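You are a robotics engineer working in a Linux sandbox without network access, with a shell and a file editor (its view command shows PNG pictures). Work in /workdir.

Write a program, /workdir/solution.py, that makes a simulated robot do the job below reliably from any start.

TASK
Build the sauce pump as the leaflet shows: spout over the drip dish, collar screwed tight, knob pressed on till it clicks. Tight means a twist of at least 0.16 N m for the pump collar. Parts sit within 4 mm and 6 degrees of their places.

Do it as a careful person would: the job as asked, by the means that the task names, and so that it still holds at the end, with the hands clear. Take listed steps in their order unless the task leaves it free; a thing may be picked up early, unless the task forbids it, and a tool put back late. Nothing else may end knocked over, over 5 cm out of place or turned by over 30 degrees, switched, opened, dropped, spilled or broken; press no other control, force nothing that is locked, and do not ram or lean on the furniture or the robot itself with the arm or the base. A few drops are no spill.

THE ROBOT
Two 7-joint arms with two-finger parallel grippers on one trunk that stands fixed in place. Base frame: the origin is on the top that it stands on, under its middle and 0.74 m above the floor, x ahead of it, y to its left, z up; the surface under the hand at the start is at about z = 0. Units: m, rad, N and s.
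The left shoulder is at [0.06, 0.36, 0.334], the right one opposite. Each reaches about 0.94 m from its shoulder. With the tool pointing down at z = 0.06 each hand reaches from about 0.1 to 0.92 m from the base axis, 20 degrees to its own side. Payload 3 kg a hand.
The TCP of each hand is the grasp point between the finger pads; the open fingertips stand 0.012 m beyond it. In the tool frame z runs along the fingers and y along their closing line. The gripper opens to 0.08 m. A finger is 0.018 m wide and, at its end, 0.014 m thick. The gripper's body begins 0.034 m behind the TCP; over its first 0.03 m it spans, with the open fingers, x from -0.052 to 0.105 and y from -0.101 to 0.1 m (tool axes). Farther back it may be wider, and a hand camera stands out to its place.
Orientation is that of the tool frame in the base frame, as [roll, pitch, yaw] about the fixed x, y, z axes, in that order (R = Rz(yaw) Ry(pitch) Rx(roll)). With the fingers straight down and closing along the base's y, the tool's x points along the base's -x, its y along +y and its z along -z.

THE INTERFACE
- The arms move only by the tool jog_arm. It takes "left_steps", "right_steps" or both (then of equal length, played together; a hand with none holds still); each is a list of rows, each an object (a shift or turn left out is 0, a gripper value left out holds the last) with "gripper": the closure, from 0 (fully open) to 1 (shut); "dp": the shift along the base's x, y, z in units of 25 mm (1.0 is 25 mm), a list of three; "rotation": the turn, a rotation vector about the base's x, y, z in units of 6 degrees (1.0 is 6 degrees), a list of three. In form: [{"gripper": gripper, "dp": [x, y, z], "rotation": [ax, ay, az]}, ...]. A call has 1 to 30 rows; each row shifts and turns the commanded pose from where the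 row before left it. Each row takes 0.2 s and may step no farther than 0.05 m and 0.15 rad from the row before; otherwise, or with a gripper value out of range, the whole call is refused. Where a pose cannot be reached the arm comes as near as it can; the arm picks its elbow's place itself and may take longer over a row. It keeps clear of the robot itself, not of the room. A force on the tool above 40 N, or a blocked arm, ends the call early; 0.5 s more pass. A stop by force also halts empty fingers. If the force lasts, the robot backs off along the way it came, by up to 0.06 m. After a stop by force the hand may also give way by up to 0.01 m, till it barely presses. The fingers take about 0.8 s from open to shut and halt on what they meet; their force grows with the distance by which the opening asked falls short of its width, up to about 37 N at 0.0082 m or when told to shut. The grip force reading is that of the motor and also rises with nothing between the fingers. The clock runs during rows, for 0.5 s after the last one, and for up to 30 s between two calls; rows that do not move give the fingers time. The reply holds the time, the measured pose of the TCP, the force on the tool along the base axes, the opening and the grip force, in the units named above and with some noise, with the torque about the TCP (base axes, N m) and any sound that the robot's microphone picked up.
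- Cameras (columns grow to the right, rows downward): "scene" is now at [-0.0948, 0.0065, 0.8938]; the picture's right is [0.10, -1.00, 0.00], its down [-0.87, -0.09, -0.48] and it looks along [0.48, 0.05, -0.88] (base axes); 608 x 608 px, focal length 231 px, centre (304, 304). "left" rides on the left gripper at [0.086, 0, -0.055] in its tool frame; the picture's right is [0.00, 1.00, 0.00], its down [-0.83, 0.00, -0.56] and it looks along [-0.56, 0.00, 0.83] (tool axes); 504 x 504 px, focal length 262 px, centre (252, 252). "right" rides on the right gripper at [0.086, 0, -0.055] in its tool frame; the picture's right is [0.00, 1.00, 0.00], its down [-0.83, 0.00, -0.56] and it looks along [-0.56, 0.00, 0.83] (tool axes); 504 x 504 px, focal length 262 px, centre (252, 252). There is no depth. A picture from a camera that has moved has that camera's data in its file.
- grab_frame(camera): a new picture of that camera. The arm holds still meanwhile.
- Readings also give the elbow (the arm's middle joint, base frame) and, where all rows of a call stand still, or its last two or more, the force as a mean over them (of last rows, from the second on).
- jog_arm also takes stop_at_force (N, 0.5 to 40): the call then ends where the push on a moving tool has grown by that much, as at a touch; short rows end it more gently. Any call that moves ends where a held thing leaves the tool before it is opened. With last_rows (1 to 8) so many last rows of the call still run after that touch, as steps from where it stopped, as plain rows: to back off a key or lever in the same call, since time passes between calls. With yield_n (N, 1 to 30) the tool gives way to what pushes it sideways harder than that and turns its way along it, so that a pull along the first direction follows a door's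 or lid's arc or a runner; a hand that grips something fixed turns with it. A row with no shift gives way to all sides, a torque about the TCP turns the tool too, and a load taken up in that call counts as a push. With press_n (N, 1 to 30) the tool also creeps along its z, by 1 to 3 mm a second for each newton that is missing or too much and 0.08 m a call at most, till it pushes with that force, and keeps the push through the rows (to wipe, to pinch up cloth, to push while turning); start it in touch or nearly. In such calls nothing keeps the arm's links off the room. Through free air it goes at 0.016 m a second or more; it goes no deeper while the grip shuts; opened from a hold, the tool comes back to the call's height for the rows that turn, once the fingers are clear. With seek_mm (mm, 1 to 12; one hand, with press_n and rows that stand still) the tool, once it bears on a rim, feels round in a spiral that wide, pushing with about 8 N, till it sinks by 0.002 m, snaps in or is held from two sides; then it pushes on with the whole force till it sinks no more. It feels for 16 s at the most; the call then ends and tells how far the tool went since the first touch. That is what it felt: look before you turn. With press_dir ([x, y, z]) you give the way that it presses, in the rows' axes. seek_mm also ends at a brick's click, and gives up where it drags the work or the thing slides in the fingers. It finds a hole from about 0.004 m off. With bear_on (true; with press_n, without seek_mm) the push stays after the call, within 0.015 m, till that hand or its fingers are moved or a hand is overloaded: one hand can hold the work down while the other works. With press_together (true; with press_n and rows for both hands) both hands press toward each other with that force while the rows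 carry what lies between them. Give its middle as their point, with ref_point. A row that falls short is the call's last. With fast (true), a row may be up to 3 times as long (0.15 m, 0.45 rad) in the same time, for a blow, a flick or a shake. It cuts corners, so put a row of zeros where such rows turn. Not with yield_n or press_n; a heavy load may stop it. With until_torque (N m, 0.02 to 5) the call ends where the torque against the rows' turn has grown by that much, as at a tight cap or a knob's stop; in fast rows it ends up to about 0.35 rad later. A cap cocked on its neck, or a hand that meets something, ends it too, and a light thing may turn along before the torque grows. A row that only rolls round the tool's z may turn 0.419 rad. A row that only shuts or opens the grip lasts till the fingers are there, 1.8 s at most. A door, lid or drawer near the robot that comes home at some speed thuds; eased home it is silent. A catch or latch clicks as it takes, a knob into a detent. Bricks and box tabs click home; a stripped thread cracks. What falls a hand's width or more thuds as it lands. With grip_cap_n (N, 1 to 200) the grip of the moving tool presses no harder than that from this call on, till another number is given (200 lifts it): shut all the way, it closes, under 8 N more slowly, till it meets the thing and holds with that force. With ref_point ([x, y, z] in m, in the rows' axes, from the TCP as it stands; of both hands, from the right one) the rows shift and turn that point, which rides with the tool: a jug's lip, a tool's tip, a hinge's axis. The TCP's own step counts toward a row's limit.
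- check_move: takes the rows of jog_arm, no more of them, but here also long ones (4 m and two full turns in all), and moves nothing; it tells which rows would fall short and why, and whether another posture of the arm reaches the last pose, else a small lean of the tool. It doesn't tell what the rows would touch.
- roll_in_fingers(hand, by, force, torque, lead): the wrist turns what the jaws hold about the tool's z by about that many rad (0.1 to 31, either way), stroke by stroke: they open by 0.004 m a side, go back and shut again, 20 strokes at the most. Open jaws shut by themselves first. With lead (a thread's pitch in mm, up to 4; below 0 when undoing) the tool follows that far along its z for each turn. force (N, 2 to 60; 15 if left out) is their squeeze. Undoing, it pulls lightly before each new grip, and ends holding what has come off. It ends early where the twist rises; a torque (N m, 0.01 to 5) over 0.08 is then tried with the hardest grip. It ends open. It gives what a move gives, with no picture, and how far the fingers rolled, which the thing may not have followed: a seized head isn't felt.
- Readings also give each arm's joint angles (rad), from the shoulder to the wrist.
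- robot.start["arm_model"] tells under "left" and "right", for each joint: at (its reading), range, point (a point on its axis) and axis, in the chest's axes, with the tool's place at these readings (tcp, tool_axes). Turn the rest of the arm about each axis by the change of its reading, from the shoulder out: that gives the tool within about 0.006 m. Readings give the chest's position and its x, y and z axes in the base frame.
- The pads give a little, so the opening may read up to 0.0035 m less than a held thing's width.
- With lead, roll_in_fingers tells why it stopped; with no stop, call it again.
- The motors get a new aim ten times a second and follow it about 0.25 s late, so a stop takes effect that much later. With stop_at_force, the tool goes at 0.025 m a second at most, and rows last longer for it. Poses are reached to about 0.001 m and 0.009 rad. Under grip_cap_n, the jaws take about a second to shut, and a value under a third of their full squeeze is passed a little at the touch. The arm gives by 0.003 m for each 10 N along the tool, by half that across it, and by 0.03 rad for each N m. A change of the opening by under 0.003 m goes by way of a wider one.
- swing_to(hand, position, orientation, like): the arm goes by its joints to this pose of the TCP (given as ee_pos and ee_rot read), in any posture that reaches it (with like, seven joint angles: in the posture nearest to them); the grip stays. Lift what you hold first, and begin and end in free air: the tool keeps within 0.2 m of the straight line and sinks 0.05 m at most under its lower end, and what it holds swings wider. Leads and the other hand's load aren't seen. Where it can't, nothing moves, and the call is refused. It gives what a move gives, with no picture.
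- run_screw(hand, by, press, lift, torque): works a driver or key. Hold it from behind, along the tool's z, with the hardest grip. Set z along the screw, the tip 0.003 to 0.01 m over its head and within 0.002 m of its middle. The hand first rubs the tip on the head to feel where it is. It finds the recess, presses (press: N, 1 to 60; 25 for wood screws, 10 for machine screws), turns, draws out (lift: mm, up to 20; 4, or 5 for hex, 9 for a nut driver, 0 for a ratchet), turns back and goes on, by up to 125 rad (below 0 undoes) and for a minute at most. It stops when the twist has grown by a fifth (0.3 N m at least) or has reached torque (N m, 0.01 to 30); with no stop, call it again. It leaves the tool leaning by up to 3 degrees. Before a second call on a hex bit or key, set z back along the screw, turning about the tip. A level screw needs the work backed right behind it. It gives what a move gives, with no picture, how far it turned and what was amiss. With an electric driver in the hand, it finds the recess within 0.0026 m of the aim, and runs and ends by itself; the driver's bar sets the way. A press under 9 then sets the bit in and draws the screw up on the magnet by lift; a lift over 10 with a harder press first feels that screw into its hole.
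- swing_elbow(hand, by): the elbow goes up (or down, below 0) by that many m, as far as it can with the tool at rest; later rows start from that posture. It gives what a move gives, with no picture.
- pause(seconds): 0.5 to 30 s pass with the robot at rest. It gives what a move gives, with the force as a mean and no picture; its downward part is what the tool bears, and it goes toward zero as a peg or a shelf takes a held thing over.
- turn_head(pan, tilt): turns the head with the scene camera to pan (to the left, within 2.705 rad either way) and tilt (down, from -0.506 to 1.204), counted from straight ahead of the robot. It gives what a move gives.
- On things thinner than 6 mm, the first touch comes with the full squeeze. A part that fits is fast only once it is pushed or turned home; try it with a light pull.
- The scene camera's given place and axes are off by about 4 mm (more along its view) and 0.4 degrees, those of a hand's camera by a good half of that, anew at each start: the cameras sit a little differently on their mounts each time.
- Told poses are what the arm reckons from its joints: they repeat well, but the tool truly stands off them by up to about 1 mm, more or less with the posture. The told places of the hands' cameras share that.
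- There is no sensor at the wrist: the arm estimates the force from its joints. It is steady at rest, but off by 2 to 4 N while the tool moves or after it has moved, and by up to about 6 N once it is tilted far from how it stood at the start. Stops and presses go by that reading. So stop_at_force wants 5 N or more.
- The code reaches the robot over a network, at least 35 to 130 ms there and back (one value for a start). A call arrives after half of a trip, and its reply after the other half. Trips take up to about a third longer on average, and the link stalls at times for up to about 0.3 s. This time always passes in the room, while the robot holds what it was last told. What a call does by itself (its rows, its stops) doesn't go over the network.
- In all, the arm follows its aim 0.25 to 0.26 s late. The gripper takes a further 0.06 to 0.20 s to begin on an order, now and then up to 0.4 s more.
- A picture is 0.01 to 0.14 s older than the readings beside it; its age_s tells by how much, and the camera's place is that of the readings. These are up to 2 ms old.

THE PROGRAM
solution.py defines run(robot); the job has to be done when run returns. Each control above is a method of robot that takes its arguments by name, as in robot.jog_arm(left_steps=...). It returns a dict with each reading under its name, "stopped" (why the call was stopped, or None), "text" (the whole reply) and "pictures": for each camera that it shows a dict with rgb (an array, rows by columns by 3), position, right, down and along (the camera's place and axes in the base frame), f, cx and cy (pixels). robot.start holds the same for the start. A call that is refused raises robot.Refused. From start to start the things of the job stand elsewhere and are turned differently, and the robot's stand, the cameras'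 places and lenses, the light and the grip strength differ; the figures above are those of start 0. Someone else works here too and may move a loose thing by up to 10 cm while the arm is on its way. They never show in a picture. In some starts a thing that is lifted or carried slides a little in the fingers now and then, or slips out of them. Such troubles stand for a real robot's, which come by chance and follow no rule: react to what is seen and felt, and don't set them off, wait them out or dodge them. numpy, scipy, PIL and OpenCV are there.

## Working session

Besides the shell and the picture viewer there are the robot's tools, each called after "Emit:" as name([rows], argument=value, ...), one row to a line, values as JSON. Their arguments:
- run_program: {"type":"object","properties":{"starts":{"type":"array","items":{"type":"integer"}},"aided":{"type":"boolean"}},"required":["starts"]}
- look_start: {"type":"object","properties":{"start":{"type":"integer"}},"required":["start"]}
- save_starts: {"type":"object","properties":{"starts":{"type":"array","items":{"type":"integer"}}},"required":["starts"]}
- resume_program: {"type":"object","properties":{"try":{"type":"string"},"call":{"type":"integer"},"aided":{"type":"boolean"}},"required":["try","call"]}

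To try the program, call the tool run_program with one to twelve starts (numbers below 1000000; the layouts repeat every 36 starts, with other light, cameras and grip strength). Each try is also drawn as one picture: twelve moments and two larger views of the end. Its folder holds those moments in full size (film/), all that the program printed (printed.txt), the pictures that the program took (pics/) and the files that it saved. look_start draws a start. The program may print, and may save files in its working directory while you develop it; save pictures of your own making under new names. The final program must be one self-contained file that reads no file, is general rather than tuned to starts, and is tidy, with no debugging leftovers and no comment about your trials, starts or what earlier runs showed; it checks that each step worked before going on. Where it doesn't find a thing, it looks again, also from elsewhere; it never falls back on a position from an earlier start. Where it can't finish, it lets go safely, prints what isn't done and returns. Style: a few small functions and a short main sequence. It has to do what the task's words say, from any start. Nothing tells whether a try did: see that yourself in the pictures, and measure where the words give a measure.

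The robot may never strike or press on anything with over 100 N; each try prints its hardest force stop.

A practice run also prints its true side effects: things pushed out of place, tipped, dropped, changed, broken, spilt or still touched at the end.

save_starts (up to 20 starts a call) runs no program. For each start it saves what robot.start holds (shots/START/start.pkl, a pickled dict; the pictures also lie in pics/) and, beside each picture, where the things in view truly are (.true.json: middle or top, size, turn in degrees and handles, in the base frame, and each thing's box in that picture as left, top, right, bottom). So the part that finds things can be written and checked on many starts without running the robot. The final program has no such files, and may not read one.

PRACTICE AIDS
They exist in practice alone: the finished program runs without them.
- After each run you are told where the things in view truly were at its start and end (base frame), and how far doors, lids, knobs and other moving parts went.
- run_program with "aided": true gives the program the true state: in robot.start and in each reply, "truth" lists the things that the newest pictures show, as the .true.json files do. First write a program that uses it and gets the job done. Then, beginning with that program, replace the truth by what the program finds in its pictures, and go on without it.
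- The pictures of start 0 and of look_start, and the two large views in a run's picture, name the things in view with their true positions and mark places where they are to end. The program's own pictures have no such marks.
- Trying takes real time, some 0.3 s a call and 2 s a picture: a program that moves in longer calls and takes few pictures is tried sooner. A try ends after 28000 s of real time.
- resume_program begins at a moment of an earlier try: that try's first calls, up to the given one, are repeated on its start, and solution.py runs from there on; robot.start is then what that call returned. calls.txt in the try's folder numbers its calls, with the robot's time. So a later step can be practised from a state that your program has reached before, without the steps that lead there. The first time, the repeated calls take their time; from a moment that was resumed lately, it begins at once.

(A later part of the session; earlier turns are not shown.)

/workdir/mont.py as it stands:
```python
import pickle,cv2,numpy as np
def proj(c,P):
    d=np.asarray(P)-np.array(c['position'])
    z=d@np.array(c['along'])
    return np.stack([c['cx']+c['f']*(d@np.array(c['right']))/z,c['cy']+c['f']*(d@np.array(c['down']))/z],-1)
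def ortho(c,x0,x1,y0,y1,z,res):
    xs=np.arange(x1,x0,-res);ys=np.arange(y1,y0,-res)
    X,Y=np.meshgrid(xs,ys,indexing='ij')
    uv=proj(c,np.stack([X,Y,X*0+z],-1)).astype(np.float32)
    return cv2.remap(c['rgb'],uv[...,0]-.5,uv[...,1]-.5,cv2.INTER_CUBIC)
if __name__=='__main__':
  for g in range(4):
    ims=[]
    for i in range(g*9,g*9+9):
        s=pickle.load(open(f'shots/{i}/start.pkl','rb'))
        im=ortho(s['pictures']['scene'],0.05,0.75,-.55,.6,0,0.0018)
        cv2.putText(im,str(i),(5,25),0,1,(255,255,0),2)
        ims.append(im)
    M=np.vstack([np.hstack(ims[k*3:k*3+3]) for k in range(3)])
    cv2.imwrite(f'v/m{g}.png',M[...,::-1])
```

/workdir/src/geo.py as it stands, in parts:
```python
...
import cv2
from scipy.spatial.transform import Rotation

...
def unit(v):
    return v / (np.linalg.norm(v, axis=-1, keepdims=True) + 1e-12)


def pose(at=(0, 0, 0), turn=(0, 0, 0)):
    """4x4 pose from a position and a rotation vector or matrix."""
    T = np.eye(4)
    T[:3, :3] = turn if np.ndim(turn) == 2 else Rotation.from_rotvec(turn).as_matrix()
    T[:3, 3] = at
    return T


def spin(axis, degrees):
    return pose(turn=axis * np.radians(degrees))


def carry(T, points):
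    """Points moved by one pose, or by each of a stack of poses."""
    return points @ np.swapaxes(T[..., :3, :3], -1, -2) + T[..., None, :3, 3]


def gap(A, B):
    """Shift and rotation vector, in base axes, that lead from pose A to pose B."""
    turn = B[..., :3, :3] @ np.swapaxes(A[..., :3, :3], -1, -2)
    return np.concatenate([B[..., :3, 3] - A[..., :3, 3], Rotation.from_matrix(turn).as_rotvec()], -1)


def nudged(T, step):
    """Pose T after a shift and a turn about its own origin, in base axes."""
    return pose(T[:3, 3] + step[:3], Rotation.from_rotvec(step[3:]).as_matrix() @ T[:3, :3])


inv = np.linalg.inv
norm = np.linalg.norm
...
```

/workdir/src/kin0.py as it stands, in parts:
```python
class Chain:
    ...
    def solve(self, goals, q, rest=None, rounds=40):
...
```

Emit:
run_program(starts=[27,28,29,30,31,32,33,34,35], aided=true)

```text
start 27: the program ran to its end; ended at 29 s after 22 calls; force stops 0; side effects: none; picture: runs/009_start27/film.png
truly, at the start (base frame, m): pump stand middle [0.329, 0.051, 0.05], turned -86.0 degrees; sauce jar middle [0.331, 0.393, 0.066], turned -111.0 degrees; pump body middle [0.292, 0.248, 0.033], turned 123.0 degrees; valve ball middle [0.38, -0.101, 0.016], turned -163.0 degrees; pump spring middle [0.394, -0.148, 0.046], turned -2.0 degrees; pump plunger middle [0.381, -0.33, 0.052], turned -159.0 degrees; pump collar middle [0.231, -0.225, 0.016], turned -4.0 degrees; pump knob middle [0.339, -0.233, 0.023], turned 40.0 degrees; pump leaflet middle [0.583, -0.006, 0.133], turned -87.0 degrees; pump parts board middle [0.341, -0.161, 0.014], turned -94.0 degrees; pump jar board middle [0.332, 0.29, 0.024], turned -90.0 degrees; press base middle [0.432, -0.49, 0.051], turned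 -90.0 degrees
truly, at the end (base frame, m): pump stand middle [0.329, 0.051, 0.05], turned -86.0 degrees; sauce jar middle [0.331, 0.393, 0.066], turned -111.0 degrees; pump body middle [0.292, 0.248, 0.033], turned 123.0 degrees; pump spring middle [0.394, -0.148, 0.046], turned -2.0 degrees; pump plunger middle [0.381, -0.33, 0.052], turned -159.0 degrees; pump collar middle [0.231, -0.225, 0.016], turned -4.0 degrees; pump knob middle [0.339, -0.233, 0.023], turned 40.0 degrees

start 28: the program ran to its end; ended at 30 s after 22 calls; force stops 0; side effects: none; picture: runs/009_start28/film.png
truly, at the start (base frame, m): pump stand middle [0.26, -0.048, 0.05], turned 96.0 degrees; sauce jar middle [0.326, 0.283, 0.066], turned 141.0 degrees; pump body middle [0.388, 0.134, 0.033], turned -108.0 degrees; valve ball middle [0.252, -0.152, 0.008], turned 99.0 degrees; pump spring middle [0.243, -0.428, 0.012], turned -178.0 degrees; pump plunger middle [0.336, -0.242, 0.06], turned 151.0 degrees; pump collar middle [0.467, -0.296, 0.009], turned 86.0 degrees; pump knob middle [0.382, -0.413, 0.015], turned 146.0 degrees; pump leaflet middle [0.607, -0.048, 0.133], turned -91.0 degrees; pump parts board middle [0.332, -0.27, 0.014], turned -90.0 degrees; press base middle [0.432, -0.59, 0.051], turned -90.0 degrees; pump jar board middle [0.332, 0.19, 0.024], turned -90.0 degrees
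truly, at the end (base frame, m): pump stand middle [0.26, -0.048, 0.05], turned 96.0 degrees; sauce jar middle [0.326, 0.283, 0.066], turned 141.0 degrees; pump body middle [0.388, 0.134, 0.033], turned -108.0 degrees; pump plunger middle [0.336, -0.242, 0.06], turned 151.0 degrees; pump collar middle [0.467, -0.296, 0.009], turned 86.0 degrees; pump knob middle [0.382, -0.413, 0.015], turned 146.0 degrees

start 29: the program ran to its end; ended at 31 s after 22 calls; force stops 0; side effects: none; picture: runs/009_start29/film.png
truly, at the start (base frame, m): pump stand middle [0.222, 0.11, 0.05], turned -90.0 degrees; sauce jar middle [0.281, 0.442, 0.066], turned -122.0 degrees; pump body middle [0.267, 0.237, 0.028], turned -67.0 degrees; pump spring middle [0.068, -0.158, 0.038], turned 22.0 degrees; pump plunger middle [0.253, -0.277, 0.052], turned 174.0 degrees; pump collar middle [0.157, -0.248, 0.009], turned -180.0 degrees; pump knob middle [0.241, -0.191, 0.023], turned -69.0 degrees; pump leaflet middle [0.506, 0.04, 0.133], turned -88.0 degrees; press base middle [0.332, -0.44, 0.051], turned -90.0 degrees
truly, at the end (base frame, m): pump stand middle [0.222, 0.11, 0.05], turned -90.0 degrees; sauce jar middle [0.281, 0.442, 0.066], turned -122.0 degrees; pump body middle [0.267, 0.237, 0.028], turned -67.0 degrees; valve ball middle [0.365, 0.139, 0.008], turned 86.0 degrees; pump spring middle [0.068, -0.158, 0.038], turned 22.0 degrees; pump plunger middle [0.253, -0.277, 0.052], turned 174.0 degrees; pump collar middle [0.157, -0.248, 0.009], turned -180.0 degrees; pump knob middle [0.241, -0.191, 0.023], turned -69.0 degrees

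start 30: the program ran to its end; ended at 31 s after 22 calls; force stops 0; side effects: none; picture: runs/009_start30/film.png
truly, at the start (base frame, m): pump stand middle [0.32, 0.066, 0.05], turned -84.0 degrees; sauce jar middle [0.271, 0.486, 0.031], turned -94.0 degrees; pump body middle [0.412, 0.366, 0.028], turned 73.0 degrees; valve ball middle [0.457, -0.004, 0.008], turned 122.0 degrees; pump spring middle [0.398, -0.018, 0.022], turned -98.0 degrees; pump plunger middle [0.235, -0.353, 0.01], turned 6.0 degrees; pump collar middle [0.303, -0.061, 0.016], turned 102.0 degrees; pump knob middle [0.28, -0.211, 0.023], turned -131.0 degrees; pump leaflet middle [0.605, 0.029, 0.133], turned -94.0 degrees; pump jar board middle [0.332, 0.29, 0.024], turned -90.0 degrees; pump parts board middle [0.332, -0.17, 0.014], turned -90.0 degrees
truly, at the end (base frame, m): pump stand middle [0.32, 0.066, 0.05], turned -84.0 degrees; sauce jar middle [0.271, 0.486, 0.031], turned -94.0 degrees; pump body middle [0.412, 0.366, 0.028], turned 73.0 degrees; valve ball middle [0.457, -0.004, 0.008], turned 122.0 degrees; pump spring middle [0.398, -0.018, 0.022], turned -98.0 degrees; pump plunger middle [0.235, -0.353, 0.01], turned 6.0 degrees; pump collar middle [0.303, -0.061, 0.016], turned 102.0 degrees; pump knob middle [0.28, -0.211, 0.023], turned -131.0 degrees

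start 31: the program ran to its end; ended at 32 s after 22 calls; force stops 2, the hardest at 62 N; side effects: none; picture: runs/009_start31/film.png
truly, at the start (base frame, m): pump stand middle [0.281, 0.14, 0.05], turned 102.0 degrees; sauce jar middle [0.379, 0.472, 0.066], turned -92.0 degrees; pump body middle [0.318, 0.293, 0.03], turned 159.0 degrees; pump spring middle [0.4, 0.017, 0.046], turned 61.0 degrees; pump plunger middle [0.45, 0.216, 0.052], turned -118.0 degrees; pump collar middle [0.234, -0.193, 0.013], turned -55.0 degrees; pump knob middle [0.479, -0.109, 0.015], turned -49.0 degrees; pump leaflet middle [0.592, 0.178, 0.133], turned -90.0 degrees; pump jar board middle [0.332, 0.39, 0.024], turned -90.0 degrees; pump parts board middle [0.332, -0.07, 0.014], turned -90.0 degrees; press base middle [0.432, -0.39, 0.051], turned -90.0 degrees
truly, at the end (base frame, m): pump stand middle [0.281, 0.14, 0.05], turned 102.0 degrees; sauce jar middle [0.379, 0.472, 0.066], turned -92.0 degrees; pump body middle [0.318, 0.293, 0.03], turned 159.0 degrees; pump spring middle [0.4, 0.017, 0.046], turned 61.0 degrees; pump plunger middle [0.45, 0.216, 0.052], turned -118.0 degrees; pump collar middle [0.234, -0.193, 0.013], turned -55.0 degrees; pump knob middle [0.479, -0.109, 0.015], turned -49.0 degrees

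start 32: the program ran to its end; ended at 33 s after 22 calls; force stops 0; side effects: none; picture: runs/009_start32/film.png
truly, at the start (base frame, m): pump stand middle [0.257, 0.041, 0.05], turned 86.0 degrees; sauce jar middle [0.413, 0.358, 0.064], turned -75.0 degrees; pump body middle [0.381, 0.204, 0.078], turned 57.0 degrees; valve ball middle [0.464, -0.246, 0.008], turned -5.0 degrees; pump spring middle [0.229, -0.434, 0.012], turned 3.0 degrees; pump plunger middle [0.277, -0.397, 0.01], turned -142.0 degrees; pump collar middle [0.164, -0.238, 0.009], turned 93.0 degrees; pump knob middle [0.391, -0.319, 0.023], turned -109.0 degrees; pump leaflet middle [0.588, 0.052, 0.133], turned -93.0 degrees; pump parts board middle [0.332, -0.22, 0.014], turned -90.0 degrees; press base middle [0.432, -0.54, 0.051], turned -90.0 degrees
truly, at the end (base frame, m): pump stand middle [0.257, 0.041, 0.05], turned 86.0 degrees; sauce jar middle [0.413, 0.358, 0.064], turned -75.0 degrees; pump body middle [0.381, 0.204, 0.078], turned 57.0 degrees; pump plunger middle [0.277, -0.397, 0.01], turned -142.0 degrees; pump collar middle [0.164, -0.238, 0.009], turned 93.0 degrees; pump knob middle [0.391, -0.319, 0.023], turned -109.0 degrees

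start 33: the program ran to its end; ended at 31 s after 22 calls; force stops 0; side effects: none; picture: runs/009_start33/film.png
truly, at the start (base frame, m): pump stand middle [0.307, 0.021, 0.05], turned -96.0 degrees; sauce jar middle [0.388, 0.316, 0.066], turned 9.0 degrees; pump body middle [0.292, 0.273, 0.033], turned 170.0 degrees; pump spring middle [0.343, -0.208, 0.046], turned 95.0 degrees; pump plunger middle [0.11, -0.188, 0.052], turned -116.0 degrees; pump collar middle [0.432, -0.26, 0.009], turned -151.0 degrees; pump knob middle [0.299, -0.303, 0.023], turned -137.0 degrees; pump leaflet middle [0.553, 0.108, 0.133], turned -87.0 degrees; pump jar board middle [0.296, 0.239, 0.024], turned -85.0 degrees; pump parts board middle [0.282, -0.22, 0.014], turned -90.0 degrees
truly, at the end (base frame, m): pump stand middle [0.307, 0.021, 0.05], turned -96.0 degrees; sauce jar middle [0.388, 0.316, 0.066], turned 9.0 degrees; pump body middle [0.292, 0.273, 0.033], turned 170.0 degrees; pump spring middle [0.343, -0.208, 0.046], turned 95.0 degrees; pump plunger middle [0.11, -0.188, 0.052], turned -116.0 degrees; pump collar middle [0.432, -0.26, 0.009], turned -151.0 degrees; pump knob middle [0.299, -0.303, 0.023], turned -137.0 degrees

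start 34: the program ran to its end; ended at 30 s after 22 calls; force stops 0; side effects: none; picture: runs/009_start34/film.png
truly, at the start (base frame, m): pump stand middle [0.307, 0.051, 0.05], turned -89.0 degrees; sauce jar middle [0.335, 0.373, 0.066], turned -93.0 degrees; pump body middle [0.287, 0.231, 0.033], turned 162.0 degrees; valve ball middle [0.39, -0.104, 0.016], turned 115.0 degrees; pump spring middle [0.155, -0.08, 0.038], turned -134.0 degrees; pump plunger middle [0.454, 0.015, 0.052], turned 3.0 degrees; pump collar middle [0.291, -0.351, 0.009], turned -154.0 degrees; pump knob middle [0.448, -0.278, 0.016], turned -114.0 degrees; pump leaflet middle [0.584, 0.032, 0.133], turned -91.0 degrees; press base middle [0.432, -0.49, 0.051], turned -90.0 degrees; pump parts board middle [0.332, -0.17, 0.014], turned -90.0 degrees; pump jar board middle [0.332, 0.29, 0.024], turned -90.0 degrees
truly, at the end (base frame, m): pump stand middle [0.307, 0.051, 0.05], turned -89.0 degrees; sauce jar middle [0.335, 0.373, 0.066], turned -93.0 degrees; pump body middle [0.287, 0.231, 0.033], turned 162.0 degrees; pump spring middle [0.155, -0.08, 0.038], turned -134.0 degrees; pump plunger middle [0.454, 0.015, 0.052], turned 3.0 degrees; pump collar middle [0.291, -0.351, 0.009], turned -154.0 degrees; pump knob middle [0.448, -0.278, 0.016], turned -114.0 degrees

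start 35: the program ran to its end; ended at 32 s after 22 calls; force stops 0; side effects: none; picture: runs/009_start35/film.png
truly, at the start (base frame, m): pump stand middle [0.243, -0.008, 0.05], turned 86.0 degrees; sauce jar middle [0.272, 0.277, 0.066], turned 38.0 degrees; pump body middle [0.201, 0.119, 0.035], turned 94.0 degrees; pump spring middle [0.233, -0.354, 0.046], turned 113.0 degrees; pump plunger middle [0.207, -0.12, 0.052], turned 122.0 degrees; pump collar middle [0.081, -0.223, 0.009], turned 27.0 degrees; pump knob middle [0.321, -0.432, 0.015], turned -171.0 degrees; pump leaflet middle [0.533, -0.131, 0.133], turned -90.0 degrees; pump parts board middle [0.282, -0.27, 0.014], turned -90.0 degrees; press base middle [0.382, -0.59, 0.051], turned -90.0 degrees
truly, at the end (base frame, m): pump stand middle [0.243, -0.008, 0.05], turned 86.0 degrees; sauce jar middle [0.272, 0.277, 0.066], turned 38.0 degrees; pump body middle [0.201, 0.119, 0.035], turned 94.0 degrees; pump spring middle [0.233, -0.354, 0.046], turned 113.0 degrees; pump plunger middle [0.207, -0.12, 0.052], turned 122.0 degrees; pump collar middle [0.081, -0.223, 0.009], turned 27.0 degrees; pump knob middle [0.321, -0.432, 0.015], turned -171.0 degrees
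```

```bash
cd /workdir; cat runs/009_start31/calls.txt | tr '\n' ';' | cut -c1-900; ls runs/009_start31/film; python3 -c "
import cv2
a=cv2.imread('runs/009_start31/film.png'); print(a.shape); cv2.imwrite('v/a.png',cv2.resize(a,None,fx=1300/a.shape[1],fy=1300/a.shape[1],interpolation=cv2.INTER_AREA))"
```

```text
1 1.6 s swing_to;2 3.4 s swing_to;3 5.8 s swing_to;4 9.0 s swing_to;5 9.0 s grab_frame;6 10.6 s swing_to;7 10.6 s grab_frame;8 13.6 s swing_to;9 13.6 s grab_frame;10 16.3 s swing_to;11 16.3 s grab_frame;12 18.6 s swing_to;13 21.6 s swing_to;14 21.6 s grab_frame;15 23.9 s swing_to;16 24.0 s grab_frame;17 27.7 s swing_to;18 27.7 s grab_frame;19 30.4 s swing_to;20 30.4 s grab_frame;21 32.3 s swing_to;22 32.4 s grab_frame;
00_0s.png
01_6s.png
02_6s.png
03_14s.png
04_14s.png
05_22s.png
06_22s.png
07_28s.png
08_28s.png
09_32s.png
10_32s.png
11_32s.png
(1000, 1280, 3)
```

View /workdir/v/a.png

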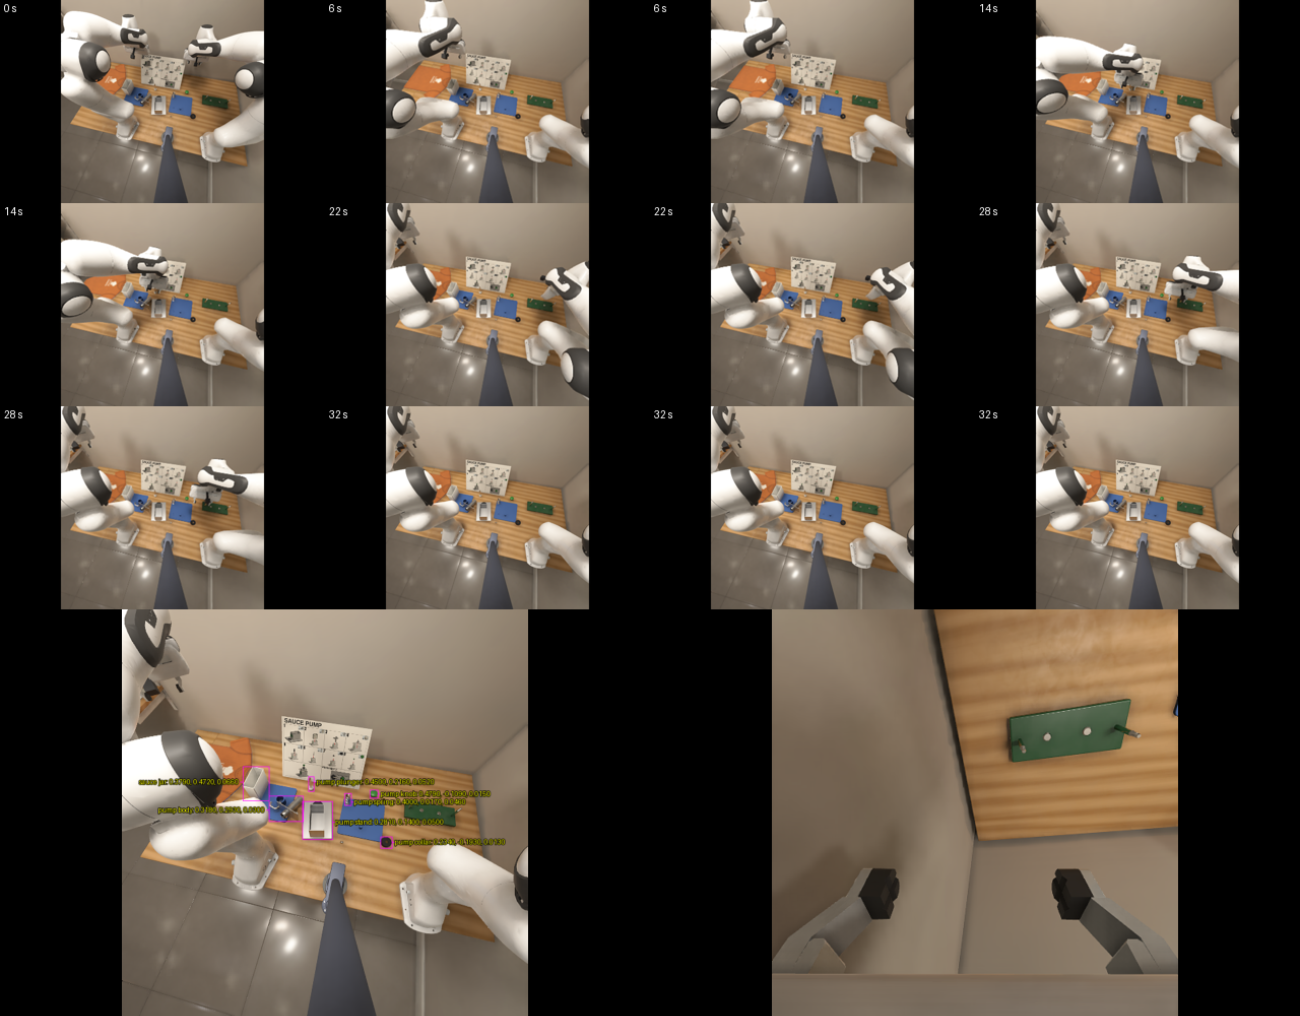

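```bash
cd /workdir
cat > meas.py <<'E'
import pickle,cv2,numpy as np
from mont import proj
def ld(p): return pickle.load(open(p,'rb'))[0]
def plane(c,o,ex,ey,rx,ry,res=.0004):
    a=np.arange(rx[0],rx[1],res);b=np.arange(ry[1],ry[0],-res)
    A,B=np.meshgrid(a,b)
    P=np.array(o)+A[...,None]*ex+B[...,None]*ey
    uv=proj(c,P).astype(np.float32)
    im=cv2.remap(c['rgb'][...,::-1].copy(),uv[...,0]-.5,uv[...,1]-.5,cv2.INTER_CUBIC)
    for k in range(int(np.ceil(rx[0]*100)),int(rx[1]*100)+1):
        x=int(round((k/100-rx[0])/res)); cv2.line(im,(x,0),(x,8),(0,255,255)); 
        if k%2==0: cv2.putText(im,str(k),(x-5,20),0,.4,(0,255,255))
        for j in range(int(np.ceil(ry[0]*100)),int(ry[1]*100)+1):
            y=int(round((ry[1]-j/100)/res)); cv2.circle(im,(x,y),1,(0,0,255),-1)
            if k==int(np.ceil(rx[0]*100)) and j%2==0: cv2.putText(im,str(j),(0,y+4),0,.4,(0,255,255))
    return im
def d(a): return np.array([np.cos(np.radians(a)),np.sin(np.radians(a)),0])
Z=np.array([0,0,1.])
if __name__=='__main__':
    r='runs/004_start7/'
    I=[plane(ld(r+'L3.pkl'),[.313,.085,.1],d(182),d(272),(-.11,.11),(-.08,.08)),
    plane(ld(r+'L3.pkl'),[.313,.085,.016],d(182),d(272),(-.11,.11),(-.08,.08)),
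    plane(ld(r+'L1.pkl'),[.334,.24,0],d(180),Z,(-.09,.13),(0.02,.18)),
    plane(ld(r+'L0.pkl'),[.334,.24,.12],d(180),d(270),(-.09,.13),(-.08,.08)),
    plane(ld(r+'L5.pkl'),[.409,.386,.123],d(178),d(268),(-.11,.11),(-.08,.08)),
    plane(ld('runs/005_start2/R4.pkl'),[.324,-.094,.008],d(-10),Z,(-.11,.11),(-.03,.13)),
    ]
    I=[cv2.resize(i,(550,400)) for i in I]
    cv2.imwrite('v/a.png',np.vstack([np.hstack(I[:3]),np.hstack(I[3:])]))
E
python3 meas.py
```

```text
(no output)
```

View /workdir/v/a.png

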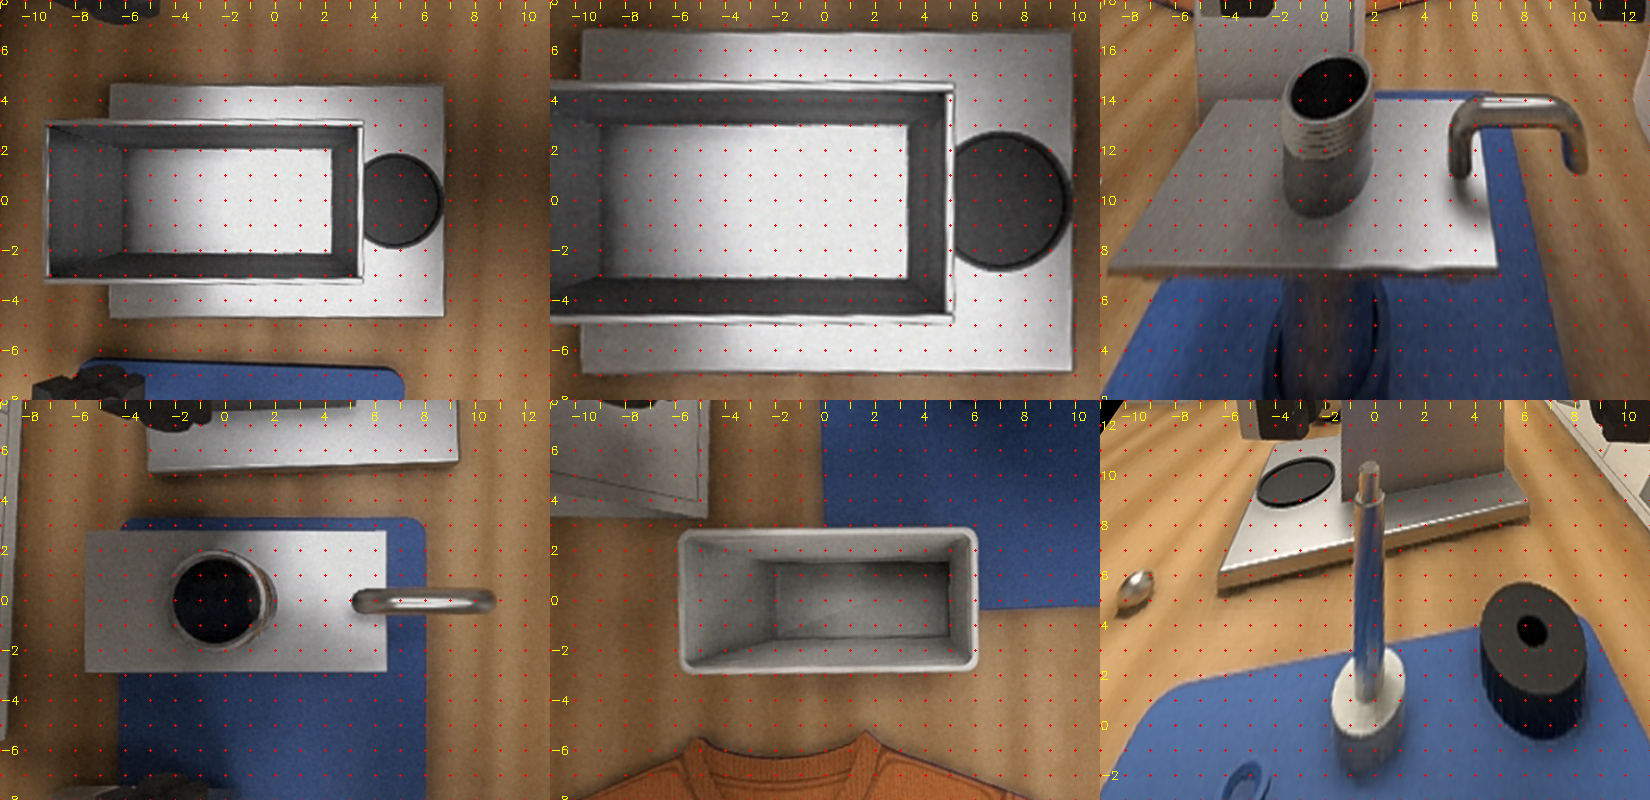

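```bash
cd /workdir; cat > src/shape.py <<'E'


# ---------------------------------------------------------------- shapes

def ring(r, z=0.0, x=0.0, y=0.0, n=28):
    a = np.arange(n) * 2 * np.pi / n
    return np.stack([x + r * np.cos(a), y + r * np.sin(a), np.full(n, z)], 1)


def rect(a, b, z, x=0.0, y=0.0):
    return np.array([[x + a, y + b, z], [x - a, y + b, z], [x - a, y - b, z], [x + a, y - b, z]])


def drum(r, z0, z1, x=0.0, y=0.0):
    return np.vstack([ring(r, z0, x, y), ring(r, z1, x, y)])


def block(a, b, z0, z1, x=0.0, y=0.0):
    return np.vstack([rect(a, b, z0, x, y), rect(a, b, z1, x, y)])


def pipe(r, *joints):
    """Straight round pieces from joint to joint, in a plane of constant y."""
    pieces = []
    for a, b in zip(np.array(joints[:-1]), np.array(joints[1:])):
        lean = np.arctan2((b - a)[0], (b - a)[2])
        pieces.append(carry(pose(a, Y * lean), np.vstack([ring(r, z, n=14) for z in (0, norm(b - a))])))
    return pieces


def helix(r, z0, z1, turns):
    a = np.linspace(0, 2 * np.pi * turns, int(14 * turns))
    return np.stack([r * np.cos(a), r * np.sin(a), np.linspace(z0, z1, len(a))], 1)


def edge_samples(a, b, face, other, sharp, pitch):
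    """Rows of point, direction, both face normals, sharpness and length along one edge."""
    n = int(np.ceil(norm(b - a) / pitch))
    return [[*(a + (b - a) * (i + .5) / n), *unit(b - a), *face, *other, sharp, norm(b - a) / n] for i in range(n)]


class Shape:
    """Convex solids plus drawn lines, all given in mm; knows its outline and its distance to points."""

    def __init__(self, solids, loops=(), wires=(), pitch=6.0, outlined=True):
        hulls = [ConvexHull(s / 1000) for s in solids]
        self.planes = [np.unique(h.equations.round(6), axis=0) for h in hulls]
        self.corners = np.vstack(solids) / 1000
        self.middle = (self.corners.min(0) + self.corners.max(0)) / 2
        self.radius = norm(self.corners - self.middle, axis=1).max()
        self.opaque = outlined
        rows = []
        for hull in hulls:
            for f, k in np.argwhere(hull.neighbors > np.arange(len(hull.neighbors))[:, None]):
                face, other = hull.equations[[f, hull.neighbors[f, k]], :3]
                if face @ other < .9999:
                    ends = hull.points[np.delete(hull.simplices[f], k)]
                    rows += edge_samples(*ends, face, other, face @ other < .85, pitch / 1000)
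        self.skin = np.array(rows)[:, :3]
        rows = rows if outlined else []
        for points, face in loops:
            for a, b in zip(points / 1000, np.roll(points, 1, 0) / 1000):
                rows += edge_samples(a, b, face, face, True, pitch / 1000)
        for points in wires:
            for a, b in zip(points[1:] / 1000, points[:-1] / 1000):
                rows += edge_samples(a, b, 0 * X, 0 * X, True, pitch / 1000)
        self.edges = np.array(rows)

    def distance(self, points):
        """Lower bound of each point's distance from the shape; negative inside."""
        return np.min([(points @ p[:, :3].T + p[:, 3]).max(-1) for p in self.planes], 0)

    def hides(self, points, eye):
        """Which points have a solid between them and the eye."""
        hidden = np.zeros(len(points), bool)
        for p in self.planes if self.opaque else ():
            near, far = points @ p[:, :3].T + p[:, 3] + .0004, p[:, :3] @ eye + p[:, 3] + .0004
            cut = near / (near - far + 1e-12)
            enter = np.where(near > 0, np.where(far < 0, cut, 2), 0).max(1)
            leave = np.where((near <= 0) & (far > 0), cut, 1).min(1)
            hidden |= enter < leave
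        return hidden

    def outline(self, eye):
        """Visible edge points seen from the eye, with the direction across each edge and its length."""
        e = self.edges
        ray = unit(eye - e[:, :3])
        front, back = (ray * e[:, 6:9]).sum(1) >= 0, (ray * e[:, 9:12]).sum(1) >= 0
        keep = np.flatnonzero(np.where(e[:, 12] > 0, front | back, front != back))
        keep = keep[~self.hides(e[keep, :3], eye)]
        e, ray = e[keep], ray[keep]
        across = np.cross(e[:, 3:6], ray)
        return e[:, :3], unit(np.where(e[:, 12:13] > 0, across, e[:, 6:9] + e[:, 9:12])), e[:, 13] * norm(across, axis=1)
E
sed -i 's/^from scipy.spatial.transform/from scipy.spatial import ConvexHull\nfrom scipy.spatial.transform/' src/geo.py
cat > src/see.py <<'E'


# ---------------------------------------------------------------- seeing

def blur(image, sigma):
    return cv2.GaussianBlur(image, (0, 0), sigma)


def sample(image, uv):
    """Image values at pixel places; zero outside the picture."""
    flat = uv.reshape(-1, uv.shape[-2], 2).astype(np.float32) - .5
    out = cv2.remap(image, flat, None, cv2.INTER_LINEAR)
    return out.reshape(uv.shape[:-1] + image.shape[2:])


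def edge_maps(rgb):
    """Edge strength and direction (as a doubled angle), sharp and spread out."""
    tone = blur(np.log(rgb.astype(np.float32) + 25), .6)
    gx, gy = (cv2.Scharr(tone, -1, *d) / 32 for d in ((1, 0), (0, 1)))
    field = np.dstack([(gx * gx - gy * gy).sum(2), 2 * (gx * gy).sum(2)])
    energy = (gx * gx + gy * gy).sum(2)
    sharp = field / (.5 * energy + blur(energy, 2) + .0015)[..., None]
    maps = {0: sharp}
    for sigma in (1.5, 3):
        spread = blur(sharp, sigma)
        maps[sigma] = spread / (norm(spread, axis=2, keepdims=True) + .5 / sigma)
    return maps


class View:
    """One picture with its camera, and the hand that is in front of it."""

    def __init__(self, picture, camera, screens=()):
        self.camera, self.rgb, self.screens = camera, picture["rgb"], list(screens)
        axes = np.array([picture[k] for k in ("right", "down", "along")]).T
        self.told = self.T = pose(picture["position"], Rotation.from_matrix(axes).as_matrix())
        self.f, self.centre = picture["f"], np.array([picture["cx"], picture["cy"]])
        self.maps = edge_maps(self.rgb)

    def local(self, points):
        return (points - self.T[:3, 3]) @ self.T[:3, :3]

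    def pixels(self, points):
        p = self.local(points)
        return self.centre + self.f * p[..., :2] / np.maximum(p[..., 2:], 1e-3)

    def shows(self, points, others=()):
        """Which points lie in the picture and are not behind the hand or the other things."""
        seen = (np.abs(self.pixels(points) - self.centre) < self.centre - 4).all(-1)
        for shape, T in [*self.screens, *others]:
            eye = carry(inv(T), self.T[None, :3, 3])[0]
            own = carry(inv(T), points)
            way = eye - own
            reach = np.clip(((shape.middle - own) * way).sum(1) / (way * way).sum(1), 0, 1)
            near = seen & (norm(own + reach[:, None] * way - shape.middle, axis=1) < shape.radius)
            if near.any():
                seen[near] = ~shape.hides(own[near], eye)
        return seen

    def outline(self, shape, T, others=()):
        """Visible edge points of a shape at pose T, their normals in the picture and lengths in pixels."""
        points, across, length = shape.outline(carry(inv(T), self.T[None, :3, 3])[0])
        points, across = carry(T, points), across @ T[:3, :3].T
        seen = self.shows(points, others) if others is not None else np.ones(len(points), bool)
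        points, across, length = points[seen], across[seen], length[seen]
        ray = unit(points - self.T[:3, 3])
        along = np.cross(ray, across)
        u, v = unit(self.pixels(points + 1e-4 * along) - self.pixels(points)).T
        return points, np.stack([v, -u], 1), length * self.f / np.maximum(self.local(points)[:, 2], .02)

    def response(self, uv, normal, level=0):
        """How well the picture's edges agree with these normals, from -1 to 1."""
        z = sample(self.maps[level], uv)
        return z[..., 0] * (normal[..., 0] ** 2 - normal[..., 1] ** 2) + 2 * z[..., 1] * normal[..., 0] * normal[..., 1]

    def edge_offsets(self, shape, T, reach, others):
        """Per edge point: pixels to the nearest fitting edge, a weight, and the effect of moving the point."""
        points, normal, length = self.outline(shape, T, others)
        if not len(points):
            return None
        steps = np.arange(-2 * reach - 1, 2 * reach + 1.1, .5)
        uv = self.pixels(points)[:, None] + steps[:, None] * normal[:, None]
        profile = self.response(uv, normal[:, None])
        lower, mid, upper = profile[:, :-2], profile[:, 1:-1], profile[:, 2:]
        merit = mid * (mid >= np.maximum(lower, upper)) * np.exp(-.5 * (steps[1:-1] / reach) ** 2)
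        pick = np.arange(len(points)), merit.argmax(1)
        bend = np.maximum(2 * mid[pick] - lower[pick] - upper[pick], 1e-6)
        offset = steps[1:-1][pick[1]] + np.clip(.25 * (upper[pick] - lower[pick]) / bend, -.5, .5)
        p = self.local(points)
        slope = np.column_stack([normal, -(normal * p[:, :2]).sum(1) / p[:, 2]]) * self.f / p[:, 2:]
        return points, offset, np.maximum(merit[pick], 0) * np.minimum(length, 8) / 8, slope @ self.T[:3, :3].T


def fit(shape, T, views, others=(), slack=(.02, .02, .02, .3, .3, .3), reaches=(4, 4, 3, 3, 2, 2, 1.5, 1, 1)):
    """Pull a shape's outline onto the pictures' edges; slack is how far the given pose may be off."""
    first, stiff = T, np.diag(1 / np.square(slack)) if np.ndim(slack) == 1 else slack
    for reach in reaches:
        hub = carry(T, shape.middle[None])[0]
        H, g = stiff.copy(), stiff @ gap(T @ pose(shape.middle), first @ pose(shape.middle))
        for found in (v.edge_offsets(shape, T, reach, others) for v in views):
            if found:
                points, offset, weight, slope = found
                J = np.hstack([slope, np.cross(points - hub, slope)])
                H, g = H + J.T @ (weight[:, None] * J), g + J.T @ (weight * offset)
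        T = nudged(T @ pose(shape.middle), np.linalg.solve(H, g)) @ pose(-shape.middle)
    return T


def support(shape, T, views, others=()):
    """Mean edge agreement along the visible outline, and that outline's length in pixels."""
    total = size = 0.0
    for view in views:
        points, normal, length = view.outline(shape, T, others)
        if len(points):
            uv = view.pixels(points)[:, None] + np.array([-.6, 0, .6])[:, None] * normal[:, None]
            total += view.response(uv, normal[:, None]).max(1) @ length
            size += length.sum()
    return total / (size + 20), size
E
cat > models_p.py <<'E'
P=dict(sb=12,sa=63.5,sw=32.5,si=2.5,sx=28,dr=27.5,dx=100,dz=15,sh=100,
 ja=60,jb=29,ja0=55,jb0=24,jw=2.5,
 br=17.5,bi=15,bp0=108,bp1=112,spx=52,spz=130,spe=100,spb=114,spr=5,spk=7,bh=140,lx=53,ly=20,lh=7,
 pr=14,ph=12,rr=6,rh=92,tr=4,
 cr=23,ch=18,ci=6.5,cu=18,
 kr=11,kh=13,kR=19,k1=17,k2=25,kt=14,ki=4,
 hr=11.8,hn=11,h0=3,h1=72,
 ba=100,bb=105,cupx=0,cupy=-50,cupr=23.5,cupi=19,pegx=-50,pegy=0,pegr=7,
 la=210,lx0=-96,lx1=96,lh_=265,
 qa=50,qb=120,qh=20,qy=90,qr=5)
def models(P):
    globals().update(P); M={}
    M['stand']=Shape([block(100,70,0,sb,sx),block(sa,sw,sb,sh)],[(rect(sa-si,sw-si,sh),Z),(ring(dr,dz,dx),Z)],pitch=10)
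    M['jar']=Shape([np.vstack([rect(ja0,jb0,0),rect(ja,jb,115)])],[(rect(ja-jw,jb-jw,115),Z)],pitch=8)
    M['body']=Shape([drum(br,0,bh),block(60,29,bp0,bp1),*pipe(spr,(spx,0,bp1),(spx,0,spz-spk),(spx+spk,0,spz),(spe-spk,0,spz),(spe,0,spz-spk),(spe,0,spb))],[(ring(bi,bh),Z)])
    M['ball']=Shape([np.vstack([ring(8*np.cos(a),8+8*np.sin(a),n=16) for a in np.linspace(-1.4,1.4,9)])])
    M['spring']=Shape([drum(13,0,75)],wires=[helix(hr,h0,h1,hn)],outlined=False)
    M['plunger']=Shape([drum(pr,0,ph),drum(rr,ph,rh),drum(tr,rh,104)],pitch=4)
    M['collar']=Shape([drum(cr,0,ch)],[(ring(ci,ch),Z),(ring(cu,0),-Z)])
    M['knob']=Shape([drum(kr,0,kh),np.vstack([ring(kr,kh),drum(kR,k1,k2),ring(kt,29)])],[(ring(ki,0),-Z)])
    M['jar board']=Shape([block(ba,bb,0,8),drum(cupr,8,48,cupx,cupy)],[(ring(cupi,48,cupx,cupy),Z)],pitch=12)
    M['parts board']=Shape([block(ba,bb,0,8),drum(pegr,8,28,pegx,pegy)],pitch=12)
    M['leaflet']=Shape([np.array([[x,y,z] for y in(-la,la) for x,z in((lx0,0),(lx0+3,0),(lx1,lh_),(lx1-3,lh_))])],pitch=20)
    M['press']=Shape([block(qa,qb,0,qh),drum(qr,qh,102,0,qy),drum(qr,qh,102,0,-qy)],pitch=10)
    return M
E
cat > dev.py <<'E'
import pickle,json,glob,time,sys
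for f in ('geo','shape','see'): exec(open(f'/workdir/src/{f}.py').read())
exec(open('/workdir/models_p.py').read())
np.set_printoptions(precision=4,suppress=True,linewidth=160)
CAM=pose([.086,0,-.055],Rotation.from_matrix(np.array([[0,1,0],[-.828,0,-.5607],[-.5607,0,.828]]).T).as_matrix())
FING=Shape([np.vstack([rect(11,9,14,0,s*47),rect(13,18,-36,0,s*60)]) for s in (1,-1)]+[block(30,105,-90,-34)],pitch=50)
def mkview(cam,pic):
    v=View(pic,cam)
    if cam!='scene': v.screens=[(FING,v.told@inv(CAM))]
    return v
NAMES={'pump stand':'stand','sauce jar':'jar','pump body':'body','valve ball':'ball','pump spring':'spring','pump plunger':'plunger','pump collar':'collar','pump knob':'knob','pump leaflet':'leaflet','pump parts board':'parts board','pump jar board':'jar board','press base':'press'}
def truth(i):
    t={NAMES[x['name']]:x for x in json.load(open(f'/workdir/shots/{i}/pics/000_scene.true.json'))['things']}
    for c,p,r in survey(i):
        for x in (r or {}).get('truth',[]): t.setdefault(NAMES[x['name']],x)
    return t
def survey(i): return pickle.load(open(glob.glob(f'/workdir/runs/00[6-9]_start{i}/survey.pkl')[0],'rb'))
def draw(v,items,s=3,box=None,flip=True):
    im=cv2.resize(v.rgb[...,::-1],None,fx=s,fy=s,interpolation=cv2.INTER_CUBIC)
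    for sh,T in items:
        p,n,l=v.outline(sh,T,[o for o in items if o[0] is not sh])
        for (x,y),(a,b) in zip(v.pixels(p)*s-.5,n):
            cv2.line(im,(int((x-2*b)*16),int((y+2*a)*16)),(int((x+2*b)*16),int((y-2*a)*16)),(255,0,255),1,cv2.LINE_AA,4)
    if box is not None:
        c,w=box; c=v.pixels(np.array(c))*s
        im=cv2.getRectSubPix(im,(w,w),tuple(map(float,c)))
    return im[::-1,::-1].copy() if flip and v.camera!='scene' else im
def grid(I,n,path='/workdir/v/a.png'):
    I=list(I)
    while len(I)%n: I.append(I[0]*0)
    cv2.imwrite(path,np.vstack([np.hstack(I[k:k+n]) for k in range(0,len(I),n)]))
def tpose(M,name,t):
    off=-90 if name in('stand','body','jar') else 90
    R=spin(Z,t['yaw']+off)
    if t['tilt']>170: R=R@spin(X,180)
    return pose(t['centre'])@R@pose(-M[name].middle)
E
cat > t2.py <<'E'
exec(open('dev.py').read())
M=models(P)
V={n:mkview('left' if n[0]=='L' else 'right',pickle.load(open(f'runs/004_start7/{n}.pkl','rb'))[0]) for n in 'L0 L1 L2 L3 L4 L5 R0 R1'.split()}
t=truth(7); W={}
for n in M:
    T=tpose(M,n,t[n]); t0=time.time()
    vs=[v for k,v in V.items() if k[0]==('R' if n in('spring','knob','ball','parts board') else 'L')]
    W[n]=fit(M[n],T,vs); print(n,gap(T,W[n]),support(M[n],W[n],vs),round(time.time()-t0,2))
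items=[(M[n],W[n]) for n in M]
grid([draw(V[k],items,1.9,([t[n]['centre']][0],480)) for k,n in [('L1','body'),('L2','body'),('L4','stand'),('L3','stand'),('L5','jar'),('L2','jar')]]+[draw(V[k],items,4,(t[n]['centre'],480)) for k,n in [('R0','spring'),('R1','knob')]],4)
E
python3 t2.py
```

```text
Traceback (most recent call last):
  File "/workdir/t2.py", line 4, in <module>
    t=truth(7); W={}
  File "<string>", line 15, in truth
KeyError: 'orange t-shirt'
```

View /workdir/v/a.png

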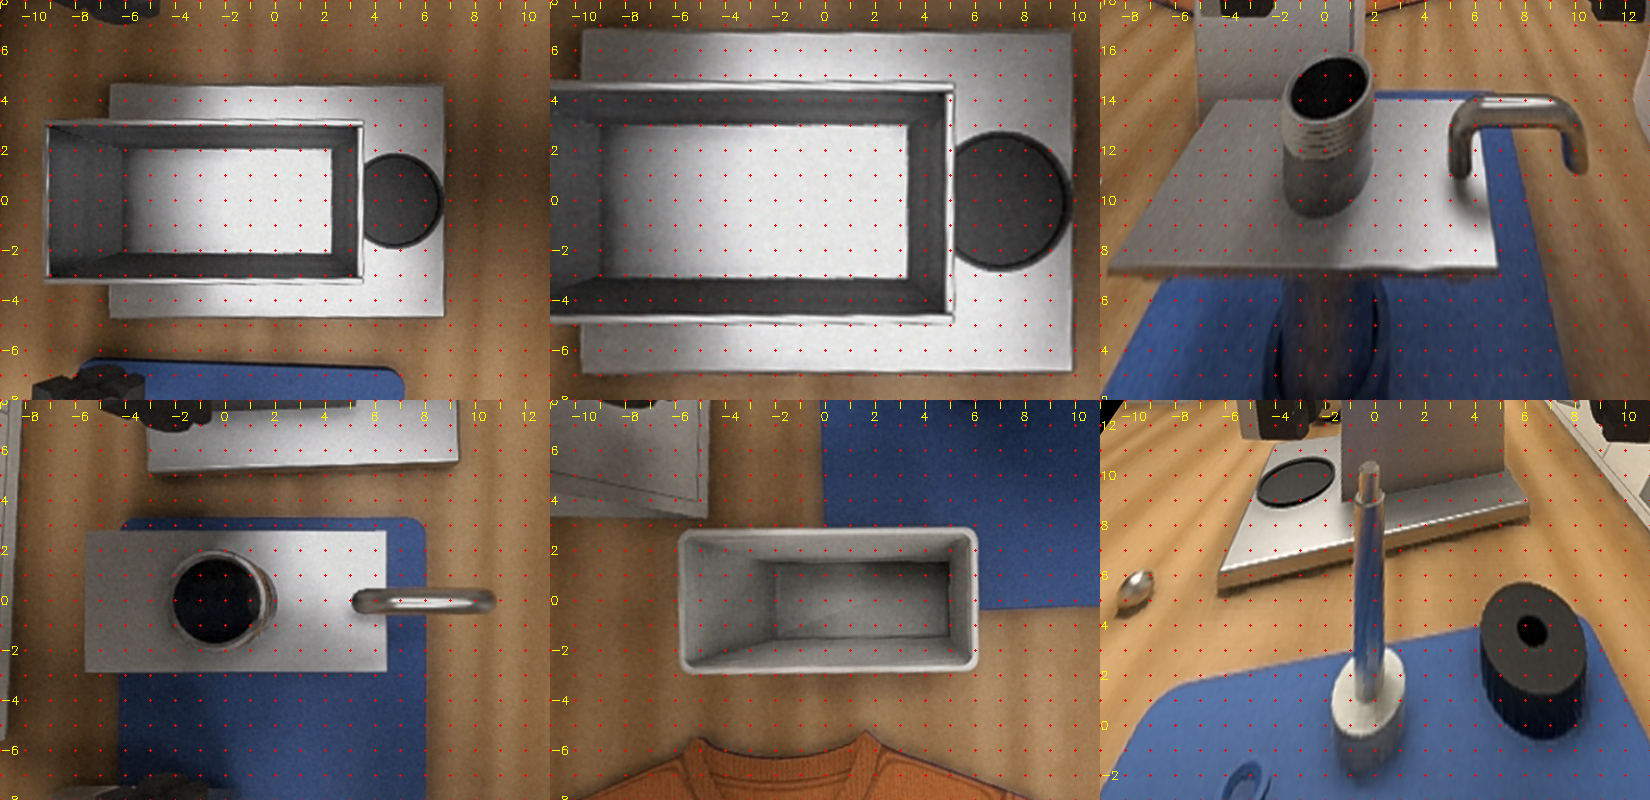

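```bash
cd /workdir; sed -i "s/t.setdefault(NAMES\[x\['name'\]\],x)/t.setdefault(NAMES.get(x['name'],x['name']),x)/" dev.py; python3 t2.py
```

```text
stand [ 0.0006 -0.0007 -0.0021 -0.0091  0.0075 -0.0026] (np.float64(0.6976109831414903), np.float64(7915.537955749588)) 0.04
jar [-0.0022  0.0002 -0.0005  0.0003  0.0104  0.0076] (np.float64(0.7626500125992369), np.float64(2453.5669182661477)) 0.03
body [-0.0024 -0.003  -0.0045 -0.0291  0.0112  0.0024] (np.float64(0.4903072936806242), np.float64(5961.67378429545)) 0.07
ball [ 0.0019 -0.0018 -0.0015 -0.0235  0.0243  0.0095] (np.float64(0.43993163686335107), np.float64(121.8969092307933)) 0.01
spring [ 0.0006 -0.0025  0.001  -0.009  -0.0239 -0.0002] (np.float64(0.41109098667670096), np.float64(1536.4427539849073)) 0.01
plunger [0. 0. 0. 0. 0. 0.] (0.0, 0.0) 0.03
collar [-0.0039 -0.0075 -0.0043 -0.0149 -0.0016 -0.0266] (np.float64(0.8229955437438692), np.float64(100.25670677169919)) 0.02
knob [ 0.0022 -0.0011 -0.0019 -0.0082  0.001  -0.0185] (np.float64(0.6639800991163809), np.float64(782.7847511399552)) 0.01
jar board [-0.0008  0.0002 -0.0013 -0.0039  0.0011  0.0007] (np.float64(0.5437019201622141), np.float64(6148.734833239531)) 0.04
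parts board [ 0.0028 -0.0005 -0.0026 -0.0036 -0.0012  0.0087] (np.float64(0.7635225287395935), np.float64(2401.0719237601384)) 0.01
leaflet [-0.0007  0.0002  0.013  -0.0059 -0.0901  0.    ] (np.float64(0.9721735711075983), np.float64(1636.026165256142)) 0.02
press [ 0.0062 -0.0238 -0.0088 -0.0164  0.0098 -0.0206] (np.float64(0.6256067783244242), np.float64(335.67748066474763)) 0.03
```

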